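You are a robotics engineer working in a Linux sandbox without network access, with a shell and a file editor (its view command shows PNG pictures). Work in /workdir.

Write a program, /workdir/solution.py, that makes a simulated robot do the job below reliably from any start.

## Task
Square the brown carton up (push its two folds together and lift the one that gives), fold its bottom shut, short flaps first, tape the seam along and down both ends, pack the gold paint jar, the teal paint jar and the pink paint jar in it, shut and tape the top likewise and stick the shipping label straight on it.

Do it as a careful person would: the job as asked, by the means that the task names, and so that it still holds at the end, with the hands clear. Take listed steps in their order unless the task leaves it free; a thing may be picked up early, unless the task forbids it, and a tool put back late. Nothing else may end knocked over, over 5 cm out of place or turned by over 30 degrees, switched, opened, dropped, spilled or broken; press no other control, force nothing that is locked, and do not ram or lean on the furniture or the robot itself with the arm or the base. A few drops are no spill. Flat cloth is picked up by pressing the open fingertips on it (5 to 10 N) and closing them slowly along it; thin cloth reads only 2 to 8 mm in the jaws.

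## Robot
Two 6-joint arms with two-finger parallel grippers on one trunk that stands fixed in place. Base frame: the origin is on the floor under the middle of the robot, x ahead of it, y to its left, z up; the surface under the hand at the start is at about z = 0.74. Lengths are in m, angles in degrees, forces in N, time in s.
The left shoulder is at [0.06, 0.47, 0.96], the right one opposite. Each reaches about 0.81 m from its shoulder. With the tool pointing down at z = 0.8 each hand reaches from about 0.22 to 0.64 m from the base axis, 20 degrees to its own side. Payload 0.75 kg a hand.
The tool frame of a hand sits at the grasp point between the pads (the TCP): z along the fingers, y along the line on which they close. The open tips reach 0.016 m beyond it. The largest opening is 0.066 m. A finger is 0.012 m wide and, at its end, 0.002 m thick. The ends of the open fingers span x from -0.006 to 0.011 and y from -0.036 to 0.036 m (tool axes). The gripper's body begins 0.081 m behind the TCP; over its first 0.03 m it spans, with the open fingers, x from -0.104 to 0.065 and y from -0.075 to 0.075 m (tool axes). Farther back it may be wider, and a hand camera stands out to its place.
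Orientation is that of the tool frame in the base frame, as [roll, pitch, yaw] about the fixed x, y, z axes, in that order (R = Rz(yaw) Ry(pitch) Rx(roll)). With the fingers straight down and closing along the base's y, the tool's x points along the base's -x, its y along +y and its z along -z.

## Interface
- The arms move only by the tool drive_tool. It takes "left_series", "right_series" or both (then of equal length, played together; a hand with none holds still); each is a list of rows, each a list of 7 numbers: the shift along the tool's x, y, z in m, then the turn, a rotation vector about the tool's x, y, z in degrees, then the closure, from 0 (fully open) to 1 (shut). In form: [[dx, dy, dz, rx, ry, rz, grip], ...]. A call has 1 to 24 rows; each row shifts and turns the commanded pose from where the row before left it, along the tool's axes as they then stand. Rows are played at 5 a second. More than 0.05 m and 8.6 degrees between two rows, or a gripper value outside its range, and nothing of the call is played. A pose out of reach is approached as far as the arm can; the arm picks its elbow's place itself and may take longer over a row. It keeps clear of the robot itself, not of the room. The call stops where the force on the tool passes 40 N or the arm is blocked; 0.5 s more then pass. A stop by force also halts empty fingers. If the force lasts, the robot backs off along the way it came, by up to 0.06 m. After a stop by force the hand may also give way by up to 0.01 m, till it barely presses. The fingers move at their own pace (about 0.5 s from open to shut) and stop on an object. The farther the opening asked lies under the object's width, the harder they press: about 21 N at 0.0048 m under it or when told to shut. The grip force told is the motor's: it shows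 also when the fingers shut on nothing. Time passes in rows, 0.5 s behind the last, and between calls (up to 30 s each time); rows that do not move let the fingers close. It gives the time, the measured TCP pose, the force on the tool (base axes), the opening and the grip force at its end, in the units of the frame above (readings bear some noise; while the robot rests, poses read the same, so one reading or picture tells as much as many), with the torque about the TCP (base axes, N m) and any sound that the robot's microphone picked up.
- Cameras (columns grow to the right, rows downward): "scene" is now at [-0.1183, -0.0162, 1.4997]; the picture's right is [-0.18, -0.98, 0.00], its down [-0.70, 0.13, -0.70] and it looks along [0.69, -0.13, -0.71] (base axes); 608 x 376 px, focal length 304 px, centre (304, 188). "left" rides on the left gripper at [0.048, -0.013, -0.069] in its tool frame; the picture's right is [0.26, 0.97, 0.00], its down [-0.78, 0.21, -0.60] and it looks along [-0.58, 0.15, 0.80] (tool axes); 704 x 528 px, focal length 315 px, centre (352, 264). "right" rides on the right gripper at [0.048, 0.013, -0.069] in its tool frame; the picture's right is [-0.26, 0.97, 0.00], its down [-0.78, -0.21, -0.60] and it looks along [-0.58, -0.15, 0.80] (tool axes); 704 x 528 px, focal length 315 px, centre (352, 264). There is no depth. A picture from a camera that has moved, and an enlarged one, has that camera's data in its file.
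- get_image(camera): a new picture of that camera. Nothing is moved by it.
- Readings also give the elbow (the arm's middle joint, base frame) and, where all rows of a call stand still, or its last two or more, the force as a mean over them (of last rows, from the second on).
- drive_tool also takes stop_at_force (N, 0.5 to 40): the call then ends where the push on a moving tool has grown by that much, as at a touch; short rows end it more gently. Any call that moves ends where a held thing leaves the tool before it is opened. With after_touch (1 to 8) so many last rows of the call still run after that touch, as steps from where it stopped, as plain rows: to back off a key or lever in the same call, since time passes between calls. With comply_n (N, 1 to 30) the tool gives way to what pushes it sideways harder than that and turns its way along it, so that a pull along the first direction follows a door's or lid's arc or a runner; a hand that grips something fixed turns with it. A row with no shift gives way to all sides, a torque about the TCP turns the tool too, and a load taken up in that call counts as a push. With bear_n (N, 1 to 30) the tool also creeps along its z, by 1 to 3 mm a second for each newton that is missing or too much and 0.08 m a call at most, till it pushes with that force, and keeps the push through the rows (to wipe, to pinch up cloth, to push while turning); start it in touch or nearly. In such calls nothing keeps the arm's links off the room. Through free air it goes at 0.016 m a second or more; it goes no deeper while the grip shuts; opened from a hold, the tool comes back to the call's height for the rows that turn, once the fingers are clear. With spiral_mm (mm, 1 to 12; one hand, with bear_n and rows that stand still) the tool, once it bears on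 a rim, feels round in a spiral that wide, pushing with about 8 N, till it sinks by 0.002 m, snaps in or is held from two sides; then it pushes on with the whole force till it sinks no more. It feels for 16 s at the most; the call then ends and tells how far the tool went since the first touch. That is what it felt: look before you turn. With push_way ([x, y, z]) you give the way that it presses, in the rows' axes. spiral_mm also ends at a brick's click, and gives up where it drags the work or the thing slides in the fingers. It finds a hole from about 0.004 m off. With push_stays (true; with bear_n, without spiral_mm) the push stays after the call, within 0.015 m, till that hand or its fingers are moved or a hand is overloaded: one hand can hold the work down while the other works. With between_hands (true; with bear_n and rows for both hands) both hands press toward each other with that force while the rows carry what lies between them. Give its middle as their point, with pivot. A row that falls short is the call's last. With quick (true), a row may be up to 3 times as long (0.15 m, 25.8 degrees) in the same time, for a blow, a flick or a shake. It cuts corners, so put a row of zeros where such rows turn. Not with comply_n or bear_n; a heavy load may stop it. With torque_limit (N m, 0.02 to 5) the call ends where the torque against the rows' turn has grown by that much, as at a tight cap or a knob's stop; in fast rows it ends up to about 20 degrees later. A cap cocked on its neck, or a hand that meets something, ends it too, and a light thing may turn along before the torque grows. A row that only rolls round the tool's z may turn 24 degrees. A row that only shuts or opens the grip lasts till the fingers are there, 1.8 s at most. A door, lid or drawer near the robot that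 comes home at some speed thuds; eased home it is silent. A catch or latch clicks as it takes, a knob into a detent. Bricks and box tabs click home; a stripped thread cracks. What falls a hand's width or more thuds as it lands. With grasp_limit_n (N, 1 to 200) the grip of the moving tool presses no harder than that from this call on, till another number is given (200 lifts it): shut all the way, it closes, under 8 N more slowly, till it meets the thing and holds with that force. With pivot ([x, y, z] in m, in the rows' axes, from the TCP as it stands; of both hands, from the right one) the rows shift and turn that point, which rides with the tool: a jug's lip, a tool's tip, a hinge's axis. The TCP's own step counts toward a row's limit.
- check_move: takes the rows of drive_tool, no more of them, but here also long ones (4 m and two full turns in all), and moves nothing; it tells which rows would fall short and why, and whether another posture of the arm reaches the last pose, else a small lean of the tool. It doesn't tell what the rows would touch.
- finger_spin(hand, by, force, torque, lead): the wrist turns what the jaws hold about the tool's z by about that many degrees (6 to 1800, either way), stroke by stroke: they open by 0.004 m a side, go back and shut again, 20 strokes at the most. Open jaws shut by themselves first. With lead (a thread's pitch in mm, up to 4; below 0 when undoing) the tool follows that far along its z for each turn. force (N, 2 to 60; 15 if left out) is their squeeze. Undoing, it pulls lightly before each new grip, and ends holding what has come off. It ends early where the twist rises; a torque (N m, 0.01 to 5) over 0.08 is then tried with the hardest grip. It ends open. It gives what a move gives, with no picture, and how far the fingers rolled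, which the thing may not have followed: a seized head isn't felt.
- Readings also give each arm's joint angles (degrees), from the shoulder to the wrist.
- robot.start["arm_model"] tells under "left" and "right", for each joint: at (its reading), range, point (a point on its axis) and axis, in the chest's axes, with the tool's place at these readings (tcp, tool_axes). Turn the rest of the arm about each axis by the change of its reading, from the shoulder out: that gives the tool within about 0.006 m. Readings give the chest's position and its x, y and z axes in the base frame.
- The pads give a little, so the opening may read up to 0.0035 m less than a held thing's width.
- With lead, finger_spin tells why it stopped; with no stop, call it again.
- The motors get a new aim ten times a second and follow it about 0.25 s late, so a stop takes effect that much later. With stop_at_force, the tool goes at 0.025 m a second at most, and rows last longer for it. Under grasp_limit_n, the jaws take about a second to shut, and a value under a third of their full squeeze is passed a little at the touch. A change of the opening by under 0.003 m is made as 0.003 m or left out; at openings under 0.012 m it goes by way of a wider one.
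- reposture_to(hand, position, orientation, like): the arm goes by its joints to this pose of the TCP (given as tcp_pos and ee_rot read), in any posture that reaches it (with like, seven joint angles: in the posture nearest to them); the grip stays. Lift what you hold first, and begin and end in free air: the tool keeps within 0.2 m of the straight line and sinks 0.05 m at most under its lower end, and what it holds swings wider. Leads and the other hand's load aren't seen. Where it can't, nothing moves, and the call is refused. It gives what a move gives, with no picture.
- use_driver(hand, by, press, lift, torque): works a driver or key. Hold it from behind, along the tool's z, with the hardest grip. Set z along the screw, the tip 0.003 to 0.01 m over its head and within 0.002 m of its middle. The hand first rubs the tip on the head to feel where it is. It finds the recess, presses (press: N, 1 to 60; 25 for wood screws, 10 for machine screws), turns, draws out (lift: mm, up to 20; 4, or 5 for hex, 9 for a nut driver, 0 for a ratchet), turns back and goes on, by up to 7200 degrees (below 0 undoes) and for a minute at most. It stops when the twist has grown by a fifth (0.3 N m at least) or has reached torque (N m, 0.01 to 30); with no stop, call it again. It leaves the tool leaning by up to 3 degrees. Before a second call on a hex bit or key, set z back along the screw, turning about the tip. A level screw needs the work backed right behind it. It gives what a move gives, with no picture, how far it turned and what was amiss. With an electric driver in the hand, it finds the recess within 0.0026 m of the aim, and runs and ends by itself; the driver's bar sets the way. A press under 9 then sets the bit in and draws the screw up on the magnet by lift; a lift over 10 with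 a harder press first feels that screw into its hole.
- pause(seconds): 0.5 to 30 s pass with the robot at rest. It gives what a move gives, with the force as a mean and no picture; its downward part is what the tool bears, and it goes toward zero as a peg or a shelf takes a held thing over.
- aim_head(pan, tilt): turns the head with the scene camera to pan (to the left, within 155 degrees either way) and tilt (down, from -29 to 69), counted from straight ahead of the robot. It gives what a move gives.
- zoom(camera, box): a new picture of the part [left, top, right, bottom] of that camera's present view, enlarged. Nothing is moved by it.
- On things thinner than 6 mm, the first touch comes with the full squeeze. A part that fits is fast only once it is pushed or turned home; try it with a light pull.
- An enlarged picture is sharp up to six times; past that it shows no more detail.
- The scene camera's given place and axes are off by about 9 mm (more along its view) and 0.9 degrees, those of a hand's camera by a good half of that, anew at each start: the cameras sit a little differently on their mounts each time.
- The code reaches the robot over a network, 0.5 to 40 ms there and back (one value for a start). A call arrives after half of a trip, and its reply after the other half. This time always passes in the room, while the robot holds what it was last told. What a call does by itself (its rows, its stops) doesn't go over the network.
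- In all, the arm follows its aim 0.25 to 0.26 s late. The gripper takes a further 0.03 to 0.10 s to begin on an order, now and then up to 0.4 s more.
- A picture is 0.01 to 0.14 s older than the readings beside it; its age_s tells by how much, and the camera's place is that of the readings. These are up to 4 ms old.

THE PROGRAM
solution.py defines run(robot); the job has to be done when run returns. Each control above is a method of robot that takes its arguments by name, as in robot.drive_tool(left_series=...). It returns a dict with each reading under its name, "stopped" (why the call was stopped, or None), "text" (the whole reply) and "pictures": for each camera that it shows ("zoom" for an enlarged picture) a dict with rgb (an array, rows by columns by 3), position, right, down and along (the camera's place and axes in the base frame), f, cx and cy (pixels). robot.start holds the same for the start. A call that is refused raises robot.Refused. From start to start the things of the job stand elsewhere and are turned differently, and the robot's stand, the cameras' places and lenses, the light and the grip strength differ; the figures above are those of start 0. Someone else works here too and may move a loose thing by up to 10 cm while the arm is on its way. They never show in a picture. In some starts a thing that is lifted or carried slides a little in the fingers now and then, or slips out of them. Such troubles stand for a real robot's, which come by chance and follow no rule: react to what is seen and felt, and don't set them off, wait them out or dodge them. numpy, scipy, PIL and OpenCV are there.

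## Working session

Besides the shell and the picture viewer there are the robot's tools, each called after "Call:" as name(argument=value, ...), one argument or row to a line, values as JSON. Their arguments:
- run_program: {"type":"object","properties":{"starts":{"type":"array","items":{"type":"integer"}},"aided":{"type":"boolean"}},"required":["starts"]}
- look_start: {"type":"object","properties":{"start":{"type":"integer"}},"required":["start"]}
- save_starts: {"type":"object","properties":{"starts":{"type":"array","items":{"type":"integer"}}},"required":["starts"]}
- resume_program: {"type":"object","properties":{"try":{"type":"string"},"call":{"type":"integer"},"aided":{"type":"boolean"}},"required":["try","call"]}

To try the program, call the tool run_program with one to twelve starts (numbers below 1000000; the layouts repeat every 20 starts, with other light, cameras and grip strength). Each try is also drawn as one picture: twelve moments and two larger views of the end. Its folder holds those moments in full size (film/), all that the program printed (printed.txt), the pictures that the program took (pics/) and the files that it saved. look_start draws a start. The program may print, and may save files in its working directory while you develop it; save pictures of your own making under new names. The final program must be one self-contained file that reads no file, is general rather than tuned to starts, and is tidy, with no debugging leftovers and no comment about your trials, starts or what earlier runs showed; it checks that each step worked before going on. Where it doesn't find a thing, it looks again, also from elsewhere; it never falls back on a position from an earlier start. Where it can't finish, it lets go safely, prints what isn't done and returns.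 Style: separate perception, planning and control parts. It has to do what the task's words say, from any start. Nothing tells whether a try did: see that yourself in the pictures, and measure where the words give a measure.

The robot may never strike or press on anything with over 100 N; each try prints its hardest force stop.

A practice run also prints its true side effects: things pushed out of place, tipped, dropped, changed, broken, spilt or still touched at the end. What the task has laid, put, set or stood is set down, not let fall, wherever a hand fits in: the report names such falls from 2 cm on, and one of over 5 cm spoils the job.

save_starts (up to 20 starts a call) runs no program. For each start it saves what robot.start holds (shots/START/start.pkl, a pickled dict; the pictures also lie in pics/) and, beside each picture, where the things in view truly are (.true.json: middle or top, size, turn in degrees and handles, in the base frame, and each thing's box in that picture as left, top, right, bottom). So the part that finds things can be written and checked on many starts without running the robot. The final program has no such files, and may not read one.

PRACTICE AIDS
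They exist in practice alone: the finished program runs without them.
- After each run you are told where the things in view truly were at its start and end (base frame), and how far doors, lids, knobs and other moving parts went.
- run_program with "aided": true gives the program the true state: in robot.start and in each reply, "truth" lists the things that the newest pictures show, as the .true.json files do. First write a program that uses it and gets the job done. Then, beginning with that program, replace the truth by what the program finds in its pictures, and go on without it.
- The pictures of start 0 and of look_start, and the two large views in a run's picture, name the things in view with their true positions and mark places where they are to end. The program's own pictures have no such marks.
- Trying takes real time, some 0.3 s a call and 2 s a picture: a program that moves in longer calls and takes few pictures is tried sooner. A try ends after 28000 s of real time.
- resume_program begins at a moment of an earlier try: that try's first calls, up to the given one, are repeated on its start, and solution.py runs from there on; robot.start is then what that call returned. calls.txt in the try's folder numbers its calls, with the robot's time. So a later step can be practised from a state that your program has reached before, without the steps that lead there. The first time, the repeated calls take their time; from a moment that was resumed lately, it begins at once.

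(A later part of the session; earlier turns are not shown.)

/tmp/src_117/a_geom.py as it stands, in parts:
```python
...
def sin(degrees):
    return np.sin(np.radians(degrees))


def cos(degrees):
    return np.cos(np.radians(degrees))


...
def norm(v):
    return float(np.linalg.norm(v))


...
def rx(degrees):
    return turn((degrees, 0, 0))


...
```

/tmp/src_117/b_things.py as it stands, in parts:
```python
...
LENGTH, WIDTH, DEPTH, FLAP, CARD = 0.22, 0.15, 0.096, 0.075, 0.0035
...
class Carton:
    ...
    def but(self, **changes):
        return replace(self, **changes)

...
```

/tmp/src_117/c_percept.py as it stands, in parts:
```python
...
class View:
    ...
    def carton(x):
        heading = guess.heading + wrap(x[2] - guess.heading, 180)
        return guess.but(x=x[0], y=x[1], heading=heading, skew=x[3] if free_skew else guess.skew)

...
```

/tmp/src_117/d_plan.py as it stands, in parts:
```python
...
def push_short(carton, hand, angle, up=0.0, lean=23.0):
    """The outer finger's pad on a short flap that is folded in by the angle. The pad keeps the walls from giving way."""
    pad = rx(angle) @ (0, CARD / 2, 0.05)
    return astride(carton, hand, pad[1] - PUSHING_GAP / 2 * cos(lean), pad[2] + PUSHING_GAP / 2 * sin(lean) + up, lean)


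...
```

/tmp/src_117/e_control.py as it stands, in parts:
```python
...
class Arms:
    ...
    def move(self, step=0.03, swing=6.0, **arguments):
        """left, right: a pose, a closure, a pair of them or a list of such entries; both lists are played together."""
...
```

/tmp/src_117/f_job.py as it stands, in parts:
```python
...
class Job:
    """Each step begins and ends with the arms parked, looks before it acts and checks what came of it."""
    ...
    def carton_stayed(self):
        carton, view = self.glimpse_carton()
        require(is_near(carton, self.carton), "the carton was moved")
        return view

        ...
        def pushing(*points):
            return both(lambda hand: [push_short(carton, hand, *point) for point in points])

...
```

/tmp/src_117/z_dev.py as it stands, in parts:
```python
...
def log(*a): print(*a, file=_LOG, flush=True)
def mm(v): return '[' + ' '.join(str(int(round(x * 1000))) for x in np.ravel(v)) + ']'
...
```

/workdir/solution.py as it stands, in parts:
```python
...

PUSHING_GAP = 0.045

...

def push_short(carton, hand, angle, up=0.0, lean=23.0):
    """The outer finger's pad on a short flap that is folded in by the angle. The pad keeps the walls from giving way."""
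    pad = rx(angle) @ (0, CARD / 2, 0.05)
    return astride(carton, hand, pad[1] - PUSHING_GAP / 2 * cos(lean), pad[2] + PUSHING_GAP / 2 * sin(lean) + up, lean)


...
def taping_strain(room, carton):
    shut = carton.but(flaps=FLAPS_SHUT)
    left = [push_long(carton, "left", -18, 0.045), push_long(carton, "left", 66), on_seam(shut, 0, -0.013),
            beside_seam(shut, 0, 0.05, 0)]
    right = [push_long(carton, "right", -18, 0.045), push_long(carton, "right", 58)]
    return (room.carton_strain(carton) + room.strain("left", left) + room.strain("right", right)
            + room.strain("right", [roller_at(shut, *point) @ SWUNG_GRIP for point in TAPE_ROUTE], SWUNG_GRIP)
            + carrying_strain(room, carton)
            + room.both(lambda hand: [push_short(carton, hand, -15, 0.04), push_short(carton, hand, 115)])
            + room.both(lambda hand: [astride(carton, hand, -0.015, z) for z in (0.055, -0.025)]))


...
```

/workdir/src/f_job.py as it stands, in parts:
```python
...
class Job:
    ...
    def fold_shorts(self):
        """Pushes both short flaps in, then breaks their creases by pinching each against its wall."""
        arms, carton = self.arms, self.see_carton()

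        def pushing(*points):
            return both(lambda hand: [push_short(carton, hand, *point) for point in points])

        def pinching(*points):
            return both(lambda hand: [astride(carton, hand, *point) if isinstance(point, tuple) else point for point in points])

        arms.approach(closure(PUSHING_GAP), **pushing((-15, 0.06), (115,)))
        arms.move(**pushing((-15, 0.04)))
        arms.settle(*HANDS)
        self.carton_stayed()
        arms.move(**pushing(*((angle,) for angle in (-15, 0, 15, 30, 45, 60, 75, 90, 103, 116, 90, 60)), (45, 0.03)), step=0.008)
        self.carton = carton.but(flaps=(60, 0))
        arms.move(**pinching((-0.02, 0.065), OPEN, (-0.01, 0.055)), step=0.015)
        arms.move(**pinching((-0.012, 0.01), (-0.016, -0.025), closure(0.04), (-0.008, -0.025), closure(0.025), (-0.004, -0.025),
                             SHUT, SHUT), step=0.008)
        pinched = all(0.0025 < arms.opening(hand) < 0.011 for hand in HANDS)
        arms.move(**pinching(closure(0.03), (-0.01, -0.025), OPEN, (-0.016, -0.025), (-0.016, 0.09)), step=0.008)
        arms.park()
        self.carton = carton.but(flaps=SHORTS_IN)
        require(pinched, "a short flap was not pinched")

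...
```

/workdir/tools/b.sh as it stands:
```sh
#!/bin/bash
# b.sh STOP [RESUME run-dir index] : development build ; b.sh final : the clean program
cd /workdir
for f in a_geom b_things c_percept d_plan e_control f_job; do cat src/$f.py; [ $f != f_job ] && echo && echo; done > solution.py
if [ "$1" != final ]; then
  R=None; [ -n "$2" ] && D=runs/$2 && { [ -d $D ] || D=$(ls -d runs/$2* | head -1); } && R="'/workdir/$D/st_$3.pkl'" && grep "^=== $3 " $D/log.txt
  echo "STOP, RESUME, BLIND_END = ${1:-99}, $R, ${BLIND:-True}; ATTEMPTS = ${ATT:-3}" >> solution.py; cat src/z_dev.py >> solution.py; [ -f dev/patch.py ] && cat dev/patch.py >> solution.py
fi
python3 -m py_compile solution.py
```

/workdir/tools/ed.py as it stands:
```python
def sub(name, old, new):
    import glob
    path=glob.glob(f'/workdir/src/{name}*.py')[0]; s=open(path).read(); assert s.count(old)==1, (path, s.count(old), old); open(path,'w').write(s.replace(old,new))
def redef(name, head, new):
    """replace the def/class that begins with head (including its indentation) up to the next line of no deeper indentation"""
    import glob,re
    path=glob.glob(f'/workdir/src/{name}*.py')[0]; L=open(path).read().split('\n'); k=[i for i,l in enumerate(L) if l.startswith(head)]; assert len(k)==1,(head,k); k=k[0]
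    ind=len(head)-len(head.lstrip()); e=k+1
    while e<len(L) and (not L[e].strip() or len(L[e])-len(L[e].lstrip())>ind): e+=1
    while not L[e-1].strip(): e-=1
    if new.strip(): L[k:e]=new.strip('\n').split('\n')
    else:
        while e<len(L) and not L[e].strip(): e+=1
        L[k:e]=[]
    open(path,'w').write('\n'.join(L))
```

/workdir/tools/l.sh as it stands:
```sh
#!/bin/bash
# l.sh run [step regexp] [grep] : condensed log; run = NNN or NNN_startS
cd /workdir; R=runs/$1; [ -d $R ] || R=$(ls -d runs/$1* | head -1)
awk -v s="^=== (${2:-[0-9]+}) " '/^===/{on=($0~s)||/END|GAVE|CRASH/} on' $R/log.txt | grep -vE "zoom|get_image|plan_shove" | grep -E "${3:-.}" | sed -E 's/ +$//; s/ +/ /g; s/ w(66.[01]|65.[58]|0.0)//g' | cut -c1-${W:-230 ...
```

```bash
cd /workdir; grep -n "class Carton" -A75 src/b_things.py; grep -n "def fit_carton" -B2 -A50 src/c_percept.py
```

```text
93:class Carton:
94-    """The carton, resting on the table.
95-
96-    Its frame lies in its middle, with x along the seam toward the right hand and z toward the end that is worked on.
97-    That end is up while it stands and toward the robot while it lies. Skew is how far it is from square.
98-    """
99-
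100-    x: float
101-    y: float
102-    heading: float = 0.0
103-    roll: float = STANDING
104-    skew: float = 0.0
105-    flaps: tuple = FLAPS_OPEN
106-    other_flaps: tuple = FLAPS_OPEN
107-
108-    def but(self, **changes):
109-        return replace(self, **changes)
110-
111-    def at(self, place):
112-        return self.but(x=place[0], y=place[1], heading=place[2])
113-
114-    def toward(self, other, share):
115-        return self.but(**{name: getattr(self, name) + share * (getattr(other, name) - getattr(self, name))
116-                           for name in ("x", "y", "heading", "roll", "skew")})
117-
118-    @property
119-    def is_tube(self):
120-        """Whether the end that is not worked on is still open."""
121-        return self.other_flaps == FLAPS_OPEN
122-
123-    @property
124-    def may_shear(self):
125-        """It does unless it lies flat or an end is shut."""
126-        return self.skew != FLAT_SKEW and FLAPS_SHUT not in (self.flaps, self.other_flaps)
127-
128-    @property
129-    def place(self):
130-        return vec(self.x, self.y, self.heading)
131-
132-    @property
133-    def p(self):
134-        return self.pose.p
135-
136-    @cached_property
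137-    def pose(self):
138-        R = rz(self.heading) @ ry(self.roll) @ rz(-90)
139-        return Pose((self.x, self.y, TABLE - (carton_panels(self.skew, self.flaps, self.other_flaps) @ R[2]).min()), R)
140-
141-    @property
142-    def shape(self):
143-        return self.pose @ carton_panels(self.skew, self.flaps, self.other_flaps)
144-
145-    @property
146-    def rim(self):
147-        return self.pose @ Pose((0, 0, DEPTH / 2))
148-
149-    def hinge(self, kind, hand):
150-        """On the crease of the flap that this hand works: y outward, z along the open flap."""
151-        return self.pose @ wall_frame(kind, SIDE[hand], self.skew) @ Pose((0, CARD / 2, HINGE_HEIGHT[kind]))
152-
153-    @property
154-    def floor(self):
155-        """While it lies: on the table under the middle of its lower wall, x away from the robot."""
156-        return on_table(self.x, self.y, self.heading) @ Pose((0, WIDTH / 2 * sin(self.skew), 0))
157-
158-    def skewed(self, skew):
159-        """While it lies: with another skew and the lower wall left in its place."""
160-        x, y, _ = self.floor @ (0, -WIDTH / 2 * sin(skew), 0)
161-        return self.but(x=x, y=y, skew=skew)
263-
264-
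265:def fit_carton(view, evidence, guess, free_skew=False, reach=0.016):
266-    """The carton that covers the evidence best near a guess, and its score in pixels."""
267-    def carton(x):
268-        heading = guess.heading + wrap(x[2] - guess.heading, 180)
269-        return guess.but(x=x[0], y=x[1], heading=heading, skew=x[3] if free_skew else guess.skew)
270-
271-    count = 4 if free_skew else 3
272-    smooth = cv2.GaussianBlur(evidence, (0, 0), 0.0015 * view.scale(guess.pose.p))
273-    best, score = climb(lambda x: covered(view, smooth, carton(x).shape), (*guess.place, guess.skew)[:count],
274-                        (reach, reach, 6, 6)[:count], 4)
275-    return carton(best), score
276-
277-
278-def belied(view, carton):
279-    """Whether the upper side looks wrong for the carton's state. An open end is dark, and the bottom has tape on it."""
280-    patch = on_table(*carton.place) @ block((-0.05, 0.05), (-0.06, 0.06), (carton.shape[..., 2].max() - TABLE,))
281-    dark = np.quantile(view.at(view.hsv[2], np.linspace(np.linspace(*patch[:2], 12), np.linspace(*patch[2:], 12), 12)), 0.3) < 0.82
282-    if carton.roll == STANDING:
283-        return dark == (carton.flaps == FLAPS_SHUT)
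284-    return dark or (filled(view, "tape", [patch]) > 0.2) != (carton.roll == UPSIDE_DOWN)
285-
286-
287-def find_carton(view, expected, *others):
288-    """The carton in the state that fits best, near where it is expected or at any patch of card; or None."""
289-    evidence = view.evidence("brown")
290-    elsewhere = (point[:2] for point in blobs(view, view.colour("card"), expected.p[2], 0.015)[:3])
291-    for x, y in (expected.p[:2], *elsewhere):
292-        fits = [fit_carton(view, evidence, guess.but(x=x, y=y), guess.may_shear) for guess in (expected, *others)]
293-        merits = [score * (1 + 0.03 * (k == 0) - 0.2 * belied(view, fit)) for k, (fit, score) in enumerate(fits)]
294-        carton, score = fits[np.argmax(merits)]
295-        inside = view.mask(carton.shape)
296-        around = view.mask(carton.p + 1.2 * (carton.shape - carton.p)) - inside
297-        if (carton.x > 0.22 and score > 0.35 * inside.sum() and filled(view, "brown", carton.shape) > 0.85
298-                and cv2.mean(view.colour("card"), around)[0] < 0.35):
299-            return carton
300-    return None
301-
302-
303-def is_taped(view, carton):
304-    """Whether tape, which is richer in colour than the card beside it, runs along the seam and down the near wall."""
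305-    pieces = [block((u, u + 0.04), (-0.006, 0.006), (CARD,)) for u in np.arange(-0.1, 0.08, 0.04)]
306-    pieces += [block((-LENGTH / 2 - CARD,), (-0.006, 0.006), (-0.03, -0.01))]
307-    right, seam, left = (vec(*(cv2.mean(view.hsv[1], view.mask([carton.rim @ (piece + (0, y, 0))]))[0] for piece in pieces))
308-                         for y in (-0.055, 0, 0.055))
309-    return all(seam > 0.6 * (left + right))
310-
311-
312-def lies_in(view, colour, carton):
313-    """Whether a fair part of a jar of that colour shows within the carton."""
314-    inside = carton.pose @ block((-0.06, 0.06), (-WIDTH / 2, WIDTH / 2), (-DEPTH / 2, 0.02))
315-    return covered(view, view.colour(colour), [inside]) > 0.6 * (JAR_RADIUS * view.scale(carton.p)) ** 2
```

```bash
cd /workdir; W=200 tools/l.sh 117_start147 "7" | sed -n 2,14p; W=200 tools/l.sh 117_start151 "5" | head -24; for d in runs/117_*; do tools/l.sh $(basename $d) 9 | grep -E "plan_hug|saw" | tail -2 | cut -c1-48 | tr '\n' ' '; echo; done
```

```text
>> saw carton [352 -98] h57.2 roll0 sk3.8 fl0 ERR [2 1 -1] h0.5 sk2.3
#191 fold_shorts:1909 |l p[318 740 1257] e[0 -2 1] F[-1 0 -3] w45.0 |r p[327 -616 1221] e[-1 1 -1] F[-1 2 -5] w45.0
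#192 fold_shorts:1909 |l p[407 71 1092] e[2 3 0] F[-9 11 -6] w45.0 |r p[490 -256 1092] e[-2 -2 2] F[-12 -4 -4] w45.0 || C[350 -98 864] hrt[57 0 0] sk1
#193 fold_shorts:1909 |l p[249 -51 1042] e[0 -1 4] F[2 -2 5] w45.0 |r p[456 -146 1044] e[0 -2 6] F[6 2 5] w45.0 || C[351 -99 864] hrt[57 0 0] sk1
#194 fold_shorts:1910 |l p[248 -50 1019] e[0 0 0] F[0 -2 5] w45.0 |r p[456 -146 1025] e[0 -1 7] F[12 6 5] w45.0
#195 fold_shorts:1911 |r p[457 -146 1015] e[0 -1 -3] F[2 1 4] w45.0 || C[350 -98 864] hrt[57 0 0] sk1
#198 fold_shorts:1913 |l p[289 -96 941] e[-9 -9 23] r[-3 0 0] F[-6 -1 4] w44.7 |r p[423 -111 946] e[16 -3 29] r[3 -4 -1] F[18 6 14] w47.4 || C[334 -98 864] hrt[64 0 0] sk-3 bbf=-5 ftf=-3 lbf=77 rbf=30
#199 fold_shorts:1913 |l p[288 -79 998] e[0 1 0] F[1 1 -7] w45.0 |r p[417 -116 995] e[0 0 -3] F[-2 0 -6] w45.0 || C[312 -89 864] hrt[64 0 0] sk-1 lbf=39 rbf=12
#200 fold_shorts:1915 |l p[258 -57 980] e[2 -1 2] F[12 -24 5] |r p[446 -134 989] e[-3 5 11] F[1 4 18] || C[326 -104 877] hrt[69 0 -8] sk2 lbf=35 rbf=31
#201 fold_shorts:1916 |l p[250 -59 913] e[-2 -6 15] r[-2 -1 -2] F[8 -18 7] w4.2 |r p[456 -139 913] e[3 3 15] r[0 -2 4] F[0 -1 20] w17.7 || C[350 -109 864] hrt[63 0 0] sk14 rbf=13
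#202 fold_shorts:1919 |l p[263 -60 1012] e[1 0 -1] F[-11 21 -8] |r p[442 -136 1008] e[-1 -1 -5] F[0 -1 -7] || C[347 -107 864] hrt[62 0 0] sk12 bbf=-4 lbf=14 rbf=30
#203 fold_shorts:1920 |l p[374 591 1194] e[-1 -1 -1] F[8 4 7] |r p[375 -651 1202] e[-1 1 0] F[8 -5 7] ||
#204 fold_shorts:1920 |l p[294 653 1205] e[1 1 0] F[7 5 7] |r p[300 -698 1219] e[-1 -1 -1] F[7 -5 9]
=== 5 stand the carton up (after call 140, t=221.1, real 421)
>> saw carton [430 -93] h-10.8 roll-90 sk41.9 fl0 ERR [-1 2 1] h-0.7 sk-1.1
>> plan_standing C[375 17]h30 strain 0.00 (0s)
#143 stand_up:1830 |l p[215 829 1377] e[1 0 -2] F[0 0 -3]
#144 stand_up:1830 |l p[506 322 1140] e[-1 1 -2] F[-9 6 -5]
#145 stand_up:1830 |l p[294 11 861] e[-1 -1 0] F[1 -1 3] || C[431 -95 799] hrt[-10 -90 0] sk43
#146 stand_up:1831 |l p[305 16 842] e[-2 0 -1] F[0 -1 3]
#149 stand_up:1834 |l p[335 42 903] e[-1 -1 0] F[-1 0 -7] || C[453 -98 797] hrt[-23 -90 0] sk46
>> SAYS Trying to stand the carton up: the carton is not in the hand.
#150 let_go:2167 |l p[334 42 905] e[-1 0 0] F[0 0 -6]
#151 let_go:2176 |l p[334 41 908] e[0 -1 3] F[1 0 -5] w8.0
#152 let_go:2178 |l p[313 35 939] e[-1 -1 1] F[0 0 -6] w8.0
#153 let_go:2179 |l p[333 698 1214] e[0 -4 -1] F[8 3 8] w8.0 ||
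#154 let_go:2179 |l p[194 756 1237] e[2 -1 -1] F[4 4 6] w8.0
>> saw carton [452 -97] h-23.5 roll-90 sk44.5 fl0 ERR [0 2 0] h-0.2 sk-1.1
>> plan_standing C[375 25]h31 strain 0.00 (0s)
#158 stand_up:1830 |l p[521 286 1133] e[0 1 0] F[-8 7 -6]
#159 stand_up:1830 |l p[341 32 857] e[-1 -1 0] F[0 -3 3] || C[453 -98 797] hrt[-23 -90 0] sk46
#160 stand_up:1831 |l p[355 35 839] e[0 0 0] F[-3 9 3]
#163 stand_up:1834 |l p[376 55 902] e[-1 1 -1] F[0 1 -8] w2.5 || C[462 -69 850] hrt[-16 -75 -2] sk16
#164 stand_up:1837 |l p[327 130 980] e[2 0 -3] F[13 -11 -1] w2.5 || C[372 26 867] hrt[31 1 2] sk28 lbf=-5
#165 stand_up:1838 |l p[326 130 979] e[1 0 -2] F[10 -9 3] w2.5
#166 stand_up:1838 |l p[325 130 978] e[0 0 0] F[9 -8 7] w2.5 || C[372 26 866] hrt[31 0 2] sk28 lbf=-5
#167 stand_up:1838 |l p[325 130 978] e[0 0 1] F[6 -5 12] w2.5 || C[373 27 866] hrt[31 0 2] sk28 lbf=-5
>> plan_hug C[408 -30]h8 {'left': np.float64(48. >> saw carton [415 -31] h-4.0 roll-90 sk0.0 fl0  
>> plan_hug C[408 -30]h8 {'left': np.float64(48. >> saw carton [398 -35] h13.2 roll-90 sk0.0 fl0  
>> plan_hug C[408 -40]h8 {'left': np.float64(48. >> saw carton [413 -41] h4.6 roll-90 sk0.0 fl0 E 
>> plan_hug C[415 -30]h8 {'left': np.float64(48. >> saw carton [413 -33] h4.6 roll-90 sk0.0 fl0 E 
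>> plan_hug C[408 -30]h8 {'left': np.float64(48. >> saw carton [400 -32] h5.0 roll-90 sk0.0 fl0 E 

>> plan_hug C[408 -30]h8 {'left': np.float64(48. >> saw carton [394 -31] h6.9 roll-90 sk0.0 fl0 E 
>> plan_hug C[426 -72]h5 {'left': np.float64(45. >> saw carton [383 -71] h2.4 roll-90 sk0.0 fl0 E 
>> plan_hug C[415 -30]h8 {'left': np.float64(48. >> saw carton [419 -31] h5.4 roll-90 sk0.0 fl0 E 
>> plan_hug C[419 -20]h8 {'left': np.float64(48. >> saw carton [422 -27] h2.0 roll-90 sk0.0 fl0 E 
>> plan_hug C[408 -30]h8 {'left': np.float64(48. >> saw carton [392 -35] h11.8 roll-90 sk0.0 fl0  
>> plan_hug C[408 -30]h8 {'left': np.float64(48. >> saw carton [424 -32] h3.1 roll-90 sk0.0 fl0 E 
```

```bash
cd /workdir; python3 - <<'E'
import glob,re
import numpy as np
rows=[]
for f in sorted(glob.glob('runs/11[0-27]_*/log.txt')):
    t=open(f).read()
    for step in ('7','15'):
        m=re.search(r'=== %s .*?(?====)'%step,t,re.S)
        if not m: continue
        s=m[0]; saw=re.search(r'ERR \[(-?\d+) (-?\d+)',s)
        L=[l for l in s.split('\n') if l.startswith('#') and 'C[' in l and 'fold_shorts' in l]
        if len(L)<2: continue
        def g(l):
            c=re.search(r'C\[(-?\d+) (-?\d+) \d+\] hrt\[(-?\d+)',l); k='b' if step=='7' else 't'
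            a=[re.search(r'%s%sf=(-?\d+)'%(x,k),l) for x in 'lr']
            return np.array([int(c[1]),int(c[2])]),int(c[3]),[int(x[1]) if x else 0 for x in a]
        p0,h,a0=g(L[0])
        nxt=[l for l in L[1:] if max(g(l)[2])>40 or np.linalg.norm(g(l)[0]-p0)>15]
        if not nxt: continue
        p1,_,a1=g(nxt[0]); u=np.array([np.cos(np.radians(h-90)),np.sin(np.radians(h-90))])
        rows.append((f.split('/')[1],step,a0,round(float((p1-p0)@u)),a1,round(float(np.array([int(saw[1]),int(saw[2])])@u)) if saw else None))
print(len(rows)); sh=np.array([r[3] for r in rows]); print(np.percentile(sh,[0,5,25,50,75,95,100]))
for r in rows:
    if abs(r[3])>9 or min(r[4])<90: print(r)
E
```

```text
88
[-13.    -5.65  -1.     0.     1.     3.    47.  ]
('112_start66', '7', [0, 0], -12, [96, 50], 0)
('117_start147', '7', [0, 0], -13, [77, 30], 1)
('117_start150', '7', [0, -6], 47, [0, 5], -5)
('117_start154', '15', [0, 0], 0, [88, 106], -2)
```

```bash
cd /workdir; python3 - <<'E'
exec(open('tools/ed.py').read())
sub('d_','PUSHING_GAP = 0.045','PUSHING_GAP = 0.056')
sub('d_','up=0.0, lean=23.0):','up=0.0, lean=27.0):')
sub('d_','pad = rx(angle) @ (0, CARD / 2, 0.05)','pad = rx(angle) @ (0, CARD / 2, 0.053)')
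sub('d_','push_short(carton, hand, -15, 0.04)','push_short(carton, hand, -25, 0.04)')
sub('f_','''pushing((-15, 0.06), (115,)))
        arms.move(**pushing((-15, 0.04)))''','''pushing((-25, 0.06), (115,)))
        arms.move(**pushing((-25, 0.045)))''')
sub('f_','''for angle in (-15, 0, 15, 30, 45, 60, 75, 90, 103, 116, 90, 60)), (45, 0.03)), step=0.008)
        self.carton = carton.but(flaps=(60, 0))
''','''for angle in (-25, 0, 15, 30, 45, 60, 75, 90, 103, 116, 90, 60)), (45, 0.03)), step=0.008)
        self.carton = carton.but(flaps=(60, 0))
        self.carton_stayed()
''')
E
cat > dev/patch.py <<'E'
_gl = Job.glimpse_carton
def _gl2(job):
    r = _gl(job); log('>> glimpse', mm(r[0].p - job.carton.p), f'{r[0].heading - job.carton.heading:.1f}'); return r
Job.glimpse_carton = _gl2
E
ATT=4 BLIND=False tools/b.sh 7 117_start150 7; grep "^=== 7" runs/117_start147/log.txt runs/112_start66/log.txt
```

```text
=== 7 fold the bottom's short flaps (after call 158, t=299.8, real 510)
runs/117_start147/log.txt:=== 7 fold the bottom's short flaps (after call 188, t=335.8, real 633)
runs/112_start66/log.txt:=== 7 fold the bottom's short flaps (after call 197, t=347.2, real 530)
```

Call:
resume_program(
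  try="117_start150",
  call=158,
  aided=true,
)

```text
start 150: the program ran to its end; ended at 383 s after 37 calls; force stops 0; side effects: none; picture: runs/118_start150/film.png
truly, at the start (base frame, m): brown carton middle [0.402, 0.021, 0.742], turned -88.0 degrees; gold paint jar middle [0.402, 0.213, 0.772], turned -104.0 degrees; brown carton inside top [0.36, 0.02, 0.818], turned -88.0 degrees; teal paint jar middle [0.441, 0.288, 0.772], turned -21.0 degrees; pink paint jar middle [0.544, 0.166, 0.772], turned 41.0 degrees; shipping label middle [0.601, 0.278, 0.815], turned -87.0 degrees; brown carton left bottom flap middle [0.319, 0.054, 0.748], turned to 0.0 degrees (shut 90.0, open 0.0); brown carton front bottom flap middle [0.316, 0.019, 0.742], turned to 0.0 degrees (shut 90.0, open 0.0); brown carton left wall middle [0.401, 0.056, 0.748], turned to 2.0 degrees (shut 90.0, open 0.0); brown carton back bottom flap middle [0.32, -0.131, 0.751], turned to 0.0 degrees (shut 90.0, open 0.0); brown carton back wall middle [0.406, -0.129, 0.751], turned to 178.0 degrees (shut 90.0, open 0.0); brown carton left top flap middle [0.484, 0.058, 0.748], turned to 0.0 degrees (shut 90.0, open 0.0); brown carton front top flap middle [0.488, 0.023, 0.742], turned to 0.0 degrees (shut 90.0, open 0.0); brown carton back top flap middle [0.492, -0.127, 0.751], turned to 0.0 degrees (shut 90.0, open 0.0); purple t-shirt middle [0.449, 0.453, 0.761], its own corners (two of the hem, then the upper outer ends) [[0.406, 0.445, 0.745], [0.392, 0.472, 0.742], [0.435, 0.408, 0.741], [0.392, 0.527, 0.741]], the middle of its top edge [0.488, 0.442, 0.746], 27% lying open; label feeder middle [0.627, 0.279, 0.777], turned -87.0 degrees
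truly, at the end (base frame, m): brown carton middle [0.33, -0.154, 0.864], turned -28.0 degrees; gold paint jar middle [0.354, 0.625, 0.772], turned -40.0 degrees; brown carton inside top [0.366, -0.086, 0.906], turned -28.0 degrees; teal paint jar middle [0.352, 0.726, 0.772], turned 45.0 degrees; pink paint jar middle [0.474, 0.64, 0.772], turned 94.0 degrees; shipping label middle [0.601, 0.278, 0.815], turned -87.0 degrees
truly, parts that move: brown carton left bottom flap turns from 90 (shut) to 0 (open) degrees: 0 at the start, -12.4 to 172 on the way, 102.2 at the end; brown carton front bottom flap turns from 90 (shut) to 0 (open) degrees: 0 at the start, -1.4 to 0.5 on the way, -1.4 at the end; brown carton left wall turns from 90 (shut) to 0 (open) degrees: 2 at the start, 2 to 130.9 on the way, 87.4 at the end; brown carton back bottom flap turns from 90 (shut) to 0 (open) degrees: 0 at the start, -1.5 to 0.7 on the way, -1.4 at the end; brown carton back wall turns from 90 (shut) to 0 (open) degrees: 178 at the start, 49.1 to 178 on the way, 92.6 at the end; brown carton left top flap turns from 90 (shut) to 0 (open) degrees: 0 at the start, -1.5 to 0 on the way, -1.2 at the end; brown carton front top flap turns from 90 (shut) to 0 (open) degrees: 0 at the start, 0 to 10.6 on the way, 0.5 at the end; brown carton back top flap turns from 90 (shut) to 0 (open) degrees: 0 at the start, 0 to 1.3 on the way, 0.7 at the end
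Trying to fold the bottom's short flaps: the carton was moved.
```

```bash
cd /workdir; W=200 tools/l.sh 118_start150 7 | head -30; ATT=4 BLIND=False tools/b.sh 7 117_start147 7
```

```text
=== 7 fold the bottom's short flaps (after call 158, t=300.9, real 0)
>> saw carton [378 -94] h55.6 roll0 sk3.4 fl0 ERR [-7 0 -2] h0.5 sk1.6
#161 fold_shorts:1909 |l p[327 751 1272] e[0 -1 -1] F[2 1 3] w55.5 |r p[323 -598 1222] e[-2 0 -1] F[-3 2 -8] w55.9
#162 fold_shorts:1909 |l p[401 56 1086] e[1 1 1] F[-7 9 -5] w55.5 |r p[500 -243 1084] e[-1 -1 0] F[-10 -3 -4] w55.9 || C[385 -94 864] hrt[55 0 0] sk2 rbf=-6
#163 fold_shorts:1909 |l p[271 -40 1042] e[0 0 0] F[0 -1 5] w55.5 |r p[486 -148 1040] e[1 0 -1] F[-18 -9 -8] w55.9
#164 fold_shorts:1910 |l p[270 -40 1026] e[-1 0 0] F[2 -1 4] w55.5 |r p[486 -148 1028] e[1 0 1] F[20 9 7] w55.9
>> glimpse [1 0 0] 0.0
#167 fold_shorts:1913 |l p[326 -90 929] e[-4 -4 11] F[0 -5 9] w55.1 |r p[429 -102 923] e[1 1 5] F[3 2 7] w55.5 || C[378 -91 864] hrt[62 0 0] sk-2 lbf=101 rbf=113
#168 fold_shorts:1913 |l p[318 -77 1003] e[0 0 1] F[1 -1 -5] w55.5 |r p[440 -112 1006] e[1 -1 3] F[-4 -1 -6] w55.9 || C[379 -92 864] hrt[62 0 0] sk-2 lbf=52 rbf=58
>> glimpse [-11 4 0] 6.4
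>> SAYS Trying to fold the bottom's short flaps: the carton was moved.
#171 let_go:2168 |l p[317 -77 1006] e[-1 0 1] F[2 -2 -6] w55.5 |r p[440 -113 1009] e[1 -1 1] F[-4 -1 -6] w55.9
#172 let_go:2177 |l p[317 -77 1008] e[-2 0 3] F[5 -10 0] w63.5 |r p[440 -113 1009] e[1 -1 1] F[-4 -2 -1] w63.8
#173 let_go:2179 |l p[307 -59 1037] e[-2 0 -3] F[4 -10 -2] w63.5 |r p[449 -130 1046] e[0 -1 3] F[-9 -4 -7] w63.8
#174 let_go:2180 |l p[442 652 1238] e[-1 -3 -1] F[8 4 7] w63.5 |r p[396 -562 1210] e[0 0 0] F[9 -4 8] w63.8 ||
#175 let_go:2180 |l p[327 740 1264] e[0 -2 0] F[6 5 6] w63.5 |r p[333 -606 1228] e[0 0 1] F[6 -4 8] w63.8
>> saw carton [368 -89] h62.0 roll0 sk2.6 fl0 ERR [-10 3 -1] h-0.2 sk4.4
#180 fold_shorts:1909 |l p[462 136 1112] e[0 1 0] F[-8 8 -5] w55.5 |r p[492 -295 1108] e[-1 -1 -1] F[-14 -2 -6] w55.9 || C[379 -92 864] hrt[62 0 0] sk-2 lbf=52 rbf=58
#181 fold_shorts:1909 |l p[255 -48 1040] e[-1 0 -1] F[0 2 1] w55.5 |r p[481 -130 1040] e[0 0 -1] F[-20 -11 -8] w55.9
#182 fold_shorts:1910 |l p[254 -47 1027] e[-1 0 1] F[1 -1 4] w55.5 |r p[481 -130 1026] e[0 1 0] F[22 11 6] w55.9
>> glimpse [0 -2 0] 0.8
#185 fold_shorts:1913 |l p[322 -86 925] e[2 -1 7] F[2 -2 7] w55.1 |r p[418 -92 919] e[1 1 1] F[1 1 6] w55.9 || C[377 -91 864] hrt[63 0 0] sk-1 lbf=106 rbf=111
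#186 fold_shorts:1913 |l p[308 -78 1003] e[0 0 0] F[1 -2 -5] w55.5 |r p[430 -100 1004] e[0 0 1] F[-15 -9 -5] w55.9 || C[377 -91 864] hrt[63 0 0] sk-0 lbf=56 rbf=60
>> glimpse [0 -1 0] 1.1
#189 fold_shorts:1916 |l p[270 -56 977] e[0 0 -1] F[10 -21 4] w65.7 |r p[466 -122 975] e[-1 0 -3] F[-7 -5 -1]
#190 fold_shorts:1917 |l p[260 -54 898] e[-5 -2 -1] F[3 -10 0] w6.8 |r p[476 -128 900] e[4 -3 2] F[0 -2 2] w6.5 || C[369 -89 864] hrt[62 0 0] sk2 lbf=172 rbf=172
#191 fold_shorts:1920 |l p[276 -57 1024] e[1 2 11] F[-2 5 1] |r p[462 -119 1012] e[0 0 -1] F[-2 -3 -6] w65.7 || C[369 -88 864] hrt[62 0 0] sk3 lbf=102 rbf=102
#192 fold_shorts:1921 |l p[377 596 1195] e[1 0 0] F[8 4 6] |r p[372 -643 1200] e[1 1 0] F[8 -4 8] w65.7 ||
#193 fold_shorts:1921 |l p[294 655 1205] e[0 -1 -1] F[5 5 7] |r p[296 -683 1213] e[2 2 0] F[6 -4 7] w65.7
=== 8 END (after call 195, t=383.0, real 113)
=== 7 fold the bottom's short flaps (after call 188, t=335.8, real 633)
```

Call:
resume_program(
  try="117_start147",
  call=188,
  aided=true,
)

```text
start 147: the program ran to its end; ended at 385 s after 20 calls; force stops 0; side effects: none; picture: runs/119_start147/film.png
truly, at the start (base frame, m): brown carton middle [0.383, -0.165, 0.742], turned -100.0 degrees; gold paint jar middle [0.291, 0.005, 0.772], turned 151.0 degrees; brown carton inside top [0.341, -0.157, 0.818], turned -100.0 degrees; teal paint jar middle [0.441, 0.114, 0.772], turned -15.0 degrees; pink paint jar middle [0.451, 0.014, 0.772], turned -36.0 degrees; shipping label middle [0.567, 0.008, 0.815], turned -98.0 degrees; brown carton back wall middle [0.356, -0.312, 0.751], turned to 178.0 degrees (shut 90.0, open 0.0); brown carton back top flap middle [0.441, -0.327, 0.751], turned to 0.0 degrees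 (shut 90.0, open 0.0); brown carton front top flap middle [0.468, -0.18, 0.742], turned to 0.0 degrees (shut 90.0, open 0.0); brown carton left wall middle [0.389, -0.13, 0.748], turned to 2.0 degrees (shut 90.0, open 0.0); brown carton left top flap middle [0.47, -0.145, 0.748], turned to 0.0 degrees (shut 90.0, open 0.0); brown carton back bottom flap middle [0.271, -0.297, 0.751], turned to 0.0 degrees (shut 90.0, open 0.0); carton leaflet middle [0.632, -0.294, 0.873], turned -89.0 degrees; brown carton front bottom flap middle [0.298, -0.149, 0.742], turned to 0.0 degrees (shut 90.0, open 0.0); purple t-shirt middle [0.349, 0.253, 0.761], its own corners (two of the hem, then the upper outer ends) [[0.306, 0.245, 0.745], [0.292, 0.272, 0.742], [0.335, 0.208, 0.741], [0.292, 0.326, 0.741]], the middle of its top edge [0.388, 0.242, 0.746], 27% lying open; brown carton left bottom flap middle [0.308, -0.115, 0.748], turned to 0.0 degrees (shut 90.0, open 0.0)
truly, at the end (base frame, m): brown carton middle [0.312, -0.165, 0.864], turned -32.0 degrees; gold paint jar middle [0.363, 0.444, 0.772], turned -152.0 degrees; brown carton inside top [0.352, -0.1, 0.906], turned -32.0 degrees; teal paint jar middle [0.464, 0.42, 0.772], turned 21.0 degrees; pink paint jar middle [0.363, 0.551, 0.772], turned 27.0 degrees; shipping label middle [0.567, 0.008, 0.815], turned -98.0 degrees
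truly, parts that move: brown carton back wall turns from 90 (shut) to 0 (open) degrees: 178 at the start, 47.1 to 178 on the way, 89.8 at the end; brown carton back top flap turns from 90 (shut) to 0 (open) degrees: 0 at the start, -0.5 to 2.3 on the way, 1.5 at the end; brown carton front top flap turns from 90 (shut) to 0 (open) degrees: 0 at the start, -0.5 to 3.2 on the way, -0.5 at the end; brown carton left wall turns from 90 (shut) to 0 (open) degrees: 2 at the start, 2 to 132.9 on the way, 90.2 at the end; brown carton left top flap turns from 90 (shut) to 0 (open) degrees: 0 at the start, 0 to 0 on the way, 0 at the end; brown carton back bottom flap turns from 90 (shut) to 0 (open) degrees: 0 at the start, 0 to 0 on the way, 0 at the end; brown carton front bottom flap turns from 90 (shut) to 0 (open) degrees: 0 at the start, 0 to 1.3 on the way, 0.8 at the end; brown carton left bottom flap turns from 90 (shut) to 0 (open) degrees: 0 at the start, -10.1 to 172 on the way, 91.6 at the end
```

```bash
cd /workdir; W=200 tools/l.sh 119_start147 7 | sed -n '2p;6,30p'; ATT=4 BLIND=False tools/b.sh 7 112_start66 7
```

```text
>> saw carton [352 -98] h57.2 roll0 sk3.8 fl0 ERR [6 -15 -1] h6.3 sk2.3
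#194 fold_shorts:1910 |l p[244 -46 1027] e[0 0 1] F[0 -2 5] w55.8 |r p[462 -150 1030] e[0 -1 3] F[15 8 4] w56.1
>> glimpse [0 0 0] 0.0
#197 fold_shorts:1913 |l p[305 -93 926] e[2 -2 8] F[1 -6 7] w55.5 |r p[400 -101 922] e[-2 3 4] F[0 2 8] w55.5 || C[351 -97 864] hrt[59 0 0] sk2 lbf=98 rbf=103
#198 fold_shorts:1913 |l p[292 -82 1004] e[0 0 1] F[-1 0 -7] w55.8 |r p[412 -112 1003] e[0 0 0] F[0 0 -6] w56.1 || C[350 -98 864] hrt[59 0 0] sk2 lbf=50 rbf=53
>> glimpse [-2 0 0] 2.2
#201 fold_shorts:1916 |l p[257 -58 978] e[1 -1 0] F[11 -23 6] |r p[449 -138 979] e[0 1 1] F[1 1 4]
#202 fold_shorts:1917 |l p[257 -57 904] e[5 -5 6] F[4 -10 4] w24.6 |r p[447 -134 902] e[-6 8 4] F[2 0 1] w25.8 || C[350 -97 864] hrt[58 0 0] sk1 lbf=130 rbf=134
#202 !! stopped in row 15 (left hand): the held thing left the tool; the commanded pose is now the measured one
#203 fold_shorts:1917 |l p[251 -55 903] e[-1 -2 5] F[8 -20 5] w4.5 |r p[455 -140 901] e[2 2 3] F[4 5 14] w6.6 || C[351 -98 864] hrt[58 0 0] sk-2 lbf=172 rbf=172
#204 fold_shorts:1920 |l p[262 -59 1008] e[1 1 -5] F[-11 21 -7] |r p[443 -134 1010] e[0 2 -3] F[-1 0 -8] || C[352 -99 864] hrt[58 0 0] sk-0 lbf=92 rbf=92
#205 fold_shorts:1921 |l p[375 592 1194] e[0 0 0] F[10 4 7] |r p[375 -651 1199] e[-1 0 -3] F[9 -4 8] ||
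#206 fold_shorts:1921 |l p[293 651 1207] e[0 -1 2] F[6 6 8] |r p[301 -696 1218] e[0 1 -2] F[7 -4 8]
=== 8 END (after call 208, t=385.2, real 47)
=== 7 fold the bottom's short flaps (after call 197, t=347.2, real 530)
```

Call:
resume_program(
  try="112_start66",
  call=197,
  aided=true,
)

```text
start 66: the program ran to its end; ended at 429 s after 38 calls; force stops 0; side effects: none; picture: runs/120_start66/film.png
truly, at the start (base frame, m): brown carton middle [0.368, -0.191, 0.742], turned -72.0 degrees; gold paint jar middle [0.335, -0.01, 0.772], turned -80.0 degrees; brown carton inside top [0.328, -0.204, 0.818], turned -72.0 degrees; teal paint jar middle [0.349, 0.176, 0.772], turned 82.0 degrees; pink paint jar middle [0.419, 0.08, 0.772], turned -131.0 degrees; shipping label middle [0.548, 0.093, 0.815], turned -92.0 degrees; brown carton left wall middle [0.357, -0.157, 0.748], turned to 2.0 degrees (shut 90.0, open 0.0); brown carton left bottom flap middle [0.279, -0.184, 0.748], turned to 0.0 degrees (shut 90.0, open 0.0); brown carton front bottom flap middle [0.286, -0.218, 0.742], turned to 0.0 degrees (shut 90.0, open 0.0); brown carton left top flap middle [0.435, -0.131, 0.748], turned to 0.0 degrees (shut 90.0, open 0.0); brown carton back wall middle [0.415, -0.333, 0.751], turned to 178.0 degrees (shut 90.0, open 0.0); brown carton front top flap middle [0.45, -0.163, 0.742], turned to 0.0 degrees (shut 90.0, open 0.0); purple t-shirt middle [0.399, 0.303, 0.761], its own corners (two of the hem, then the upper outer ends) [[0.356, 0.295, 0.745], [0.342, 0.322, 0.742], [0.385, 0.258, 0.741], [0.342, 0.377, 0.741]], the middle of its top edge [0.438, 0.292, 0.746], 27% lying open; brown carton back bottom flap middle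 [0.334, -0.36, 0.751], turned to 0.0 degrees (shut 90.0, open 0.0); brown carton back top flap middle [0.497, -0.306, 0.751], turned to 0.0 degrees (shut 90.0, open 0.0); label feeder middle [0.574, 0.092, 0.777], turned -92.0 degrees
truly, at the end (base frame, m): brown carton middle [0.31, -0.151, 0.864], turned -32.0 degrees; gold paint jar middle [0.351, 0.481, 0.772], turned -18.0 degrees; brown carton inside top [0.35, -0.086, 0.906], turned -32.0 degrees; teal paint jar middle [0.373, 0.585, 0.772], turned 146.0 degrees; pink paint jar middle [0.451, 0.501, 0.772], turned -80.0 degrees; shipping label middle [0.548, 0.093, 0.815], turned -92.0 degrees
truly, parts that move: brown carton left wall turns from 90 (shut) to 0 (open) degrees: 2 at the start, 2 to 134.3 on the way, 90.7 at the end; brown carton left bottom flap turns from 90 (shut) to 0 (open) degrees: 0 at the start, -10.7 to 172 on the way, 92.3 at the end; brown carton front bottom flap turns from 90 (shut) to 0 (open) degrees: 0 at the start, -1.5 to 0.9 on the way, -1.4 at the end; brown carton left top flap turns from 90 (shut) to 0 (open) degrees: 0 at the start, -1 to 0 on the way, -0.7 at the end; brown carton back wall turns from 90 (shut) to 0 (open) degrees: 178 at the start, 45.7 to 178 on the way, 89.3 at the end; brown carton front top flap turns from 90 (shut) to 0 (open) degrees: 0 at the start, -1.9 to 0.7 on the way, 0.2 at the end; brown carton back bottom flap turns from 90 (shut) to 0 (open) degrees: 0 at the start, -1.5 to 0 on the way, -1.4 at the end; brown carton back top flap turns from 90 (shut) to 0 (open) degrees: 0 at the start, 0 to 3.1 on the way, 0.9 at the end
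Trying to fold the bottom's short flaps: the carton was moved.
```

```bash
cd /workdir; W=200 tools/l.sh 120_start66 7 | sed -n '2p;6,30p'
```

```text
>> saw carton [362 -88] h56.1 roll0 sk4.9 fl0 ERR [-1 -1 -1] h0.4 sk2.3
#203 fold_shorts:1910 |l p[253 -35 1026] e[-2 -1 -1] F[1 -1 4] w55.9 |r p[470 -142 1032] e[0 -1 5] F[15 8 4] w56.1
#204 fold_shorts:1911 |r p[469 -141 1025] e[-1 0 -1] F[3 1 4] w56.1
>> glimpse [1 0 0] 0.0
#207 fold_shorts:1913 |l p[309 -84 925] e[-3 -3 7] F[0 -4 9] w55.4 |r p[413 -92 921] e[0 2 3] F[1 2 9] w55.4 || C[348 -84 864] hrt[62 0 0] sk-2 btf=3 lbf=102 rbf=125
#208 fold_shorts:1913 |l p[301 -72 1002] e[0 0 -1] F[2 0 -5] w55.9 |r p[423 -103 999] e[0 0 -4] F[-1 0 -6] w56.1 || C[351 -84 864] hrt[61 0 0] sk-2 lbf=53 rbf=65
>> glimpse [-16 4 0] 4.5
>> SAYS Trying to fold the bottom's short flaps: the carton was moved.
#211 let_go:2168 |l p[300 -72 1005] e[-1 -1 1] F[0 -1 -5] w55.9 |r p[424 -103 1000] e[0 0 -1] F[-5 -2 1] w56.1
#212 let_go:2177 |l p[300 -72 1006] e[-1 0 2] F[1 0 -4] w63.8 |r p[424 -103 999] e[1 0 -1] F[-4 -2 2] w64.0
#213 let_go:2179 |l p[291 -52 1033] e[-1 2 -6] F[1 -4 -4] w63.8 |r p[433 -120 1033] e[1 0 -3] F[6 5 0] w64.0
#214 let_go:2180 |l p[444 651 1239] e[1 -3 -1] F[9 3 8] w63.8 |r p[401 -562 1209] e[0 1 -1] F[8 -4 9] w64.0 ||
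#215 let_go:2180 |l p[329 741 1264] e[0 -4 -4] F[6 5 9] w63.8 |r p[338 -611 1228] e[0 1 -2] F[6 -5 9] w64.0
>> saw carton [350 -85] h61.4 roll0 sk-0.8 fl0 ERR [0 -1 -1] h0.3 sk1.5
#220 fold_shorts:1909 |l p[453 136 1113] e[1 3 2] F[-6 6 -3] w55.9 |r p[486 -287 1108] e[-1 -1 -1] F[-14 -4 -7] w56.1 || C[351 -84 864] hrt[61 0 0] sk-2 lbf=53 rbf=65
#221 fold_shorts:1909 |l p[240 -44 1041] e[1 0 0] F[1 -1 6] w55.9 |r p[462 -129 1041] e[0 -1 0] F[-19 -11 -7] w56.1
#222 fold_shorts:1910 |l p[240 -45 1027] e[1 -1 0] F[1 0 4] w55.9 |r p[463 -128 1026] e[1 -1 -1] F[22 12 6] w56.1
>> glimpse [-2 0 0] 0.4
#225 fold_shorts:1913 |l p[305 -81 924] e[1 -2 5] F[1 -3 7] w55.4 |r p[397 -91 921] e[1 1 3] F[2 2 7] w55.7 || C[352 -84 864] hrt[61 0 0] sk-2 lbf=107 rbf=116
#226 fold_shorts:1913 |l p[291 -71 1002] e[-1 1 -1] F[1 0 -6] w55.9 |r p[410 -100 1004] e[1 0 2] F[-6 -4 -5] w56.1 || C[352 -84 864] hrt[61 0 0] sk-2 lbf=57 rbf=65
>> glimpse [-1 0 0] 0.8
#229 fold_shorts:1916 |l p[254 -51 978] e[0 0 0] F[10 -19 3] |r p[446 -121 975] e[-2 -1 -3] F[-6 -4 0]
#230 fold_shorts:1917 |l p[246 -50 897] e[-2 -2 -1] F[6 -16 0] w6.4 |r p[457 -124 901] e[4 -1 3] F[-10 -9 0] w6.6 || C[351 -86 864] hrt[58 0 0] sk-3 lbf=172 rbf=172
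#231 fold_shorts:1920 |l p[262 -54 1013] e[3 1 0] F[-9 19 -7] |r p[443 -116 1013] e[1 1 0] F[0 -1 -6] || C[350 -85 864] hrt[58 0 0] sk-1 lbf=92 rbf=92
#232 fold_shorts:1921 |l p[359 616 1198] e[1 0 -1] F[8 5 8] |r p[357 -656 1204] e[0 1 -1] F[8 -4 9] ||
#233 fold_shorts:1921 |l p[296 661 1206] e[1 2 -1] F[6 4 8] |r p[300 -687 1214] e[0 2 -2] F[6 -4 7]
```

```bash
cd /workdir; : > dev/patch.py; cat tools/b.sh; tools/b.sh final; wc -l solution.py src/*; python3 -m pyflakes solution.py 2>&1 | head
```

```text
#!/bin/bash
# b.sh STOP [RESUME run-dir index] : development build ; b.sh final : the clean program
cd /workdir
for f in a_geom b_things c_percept d_plan e_control f_job; do cat src/$f.py; [ $f != f_job ] && echo && echo; done > solution.py
if [ "$1" != final ]; then
  R=None; [ -n "$2" ] && D=runs/$2 && { [ -d $D ] || D=$(ls -d runs/$2* | head -1); } && R="'/workdir/$D/st_$3.pkl'" && grep "^=== $3 " $D/log.txt
  echo "STOP, RESUME, BLIND_END = ${1:-99}, $R, ${BLIND:-True}; ATTEMPTS = ${ATT:-3}" >> solution.py; cat src/z_dev.py >> solution.py; [ -f dev/patch.py ] && cat dev/patch.py >> solution.py
fi
python3 -m py_compile solution.py
  2206 solution.py
   184 src/a_geom.py
   161 src/b_things.py
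   437 src/c_percept.py
   533 src/d_plan.py
   215 src/e_control.py
   666 src/f_job.py
   161 src/z_dev.py
  4563 total
python3.13: No module named pyflakes
```

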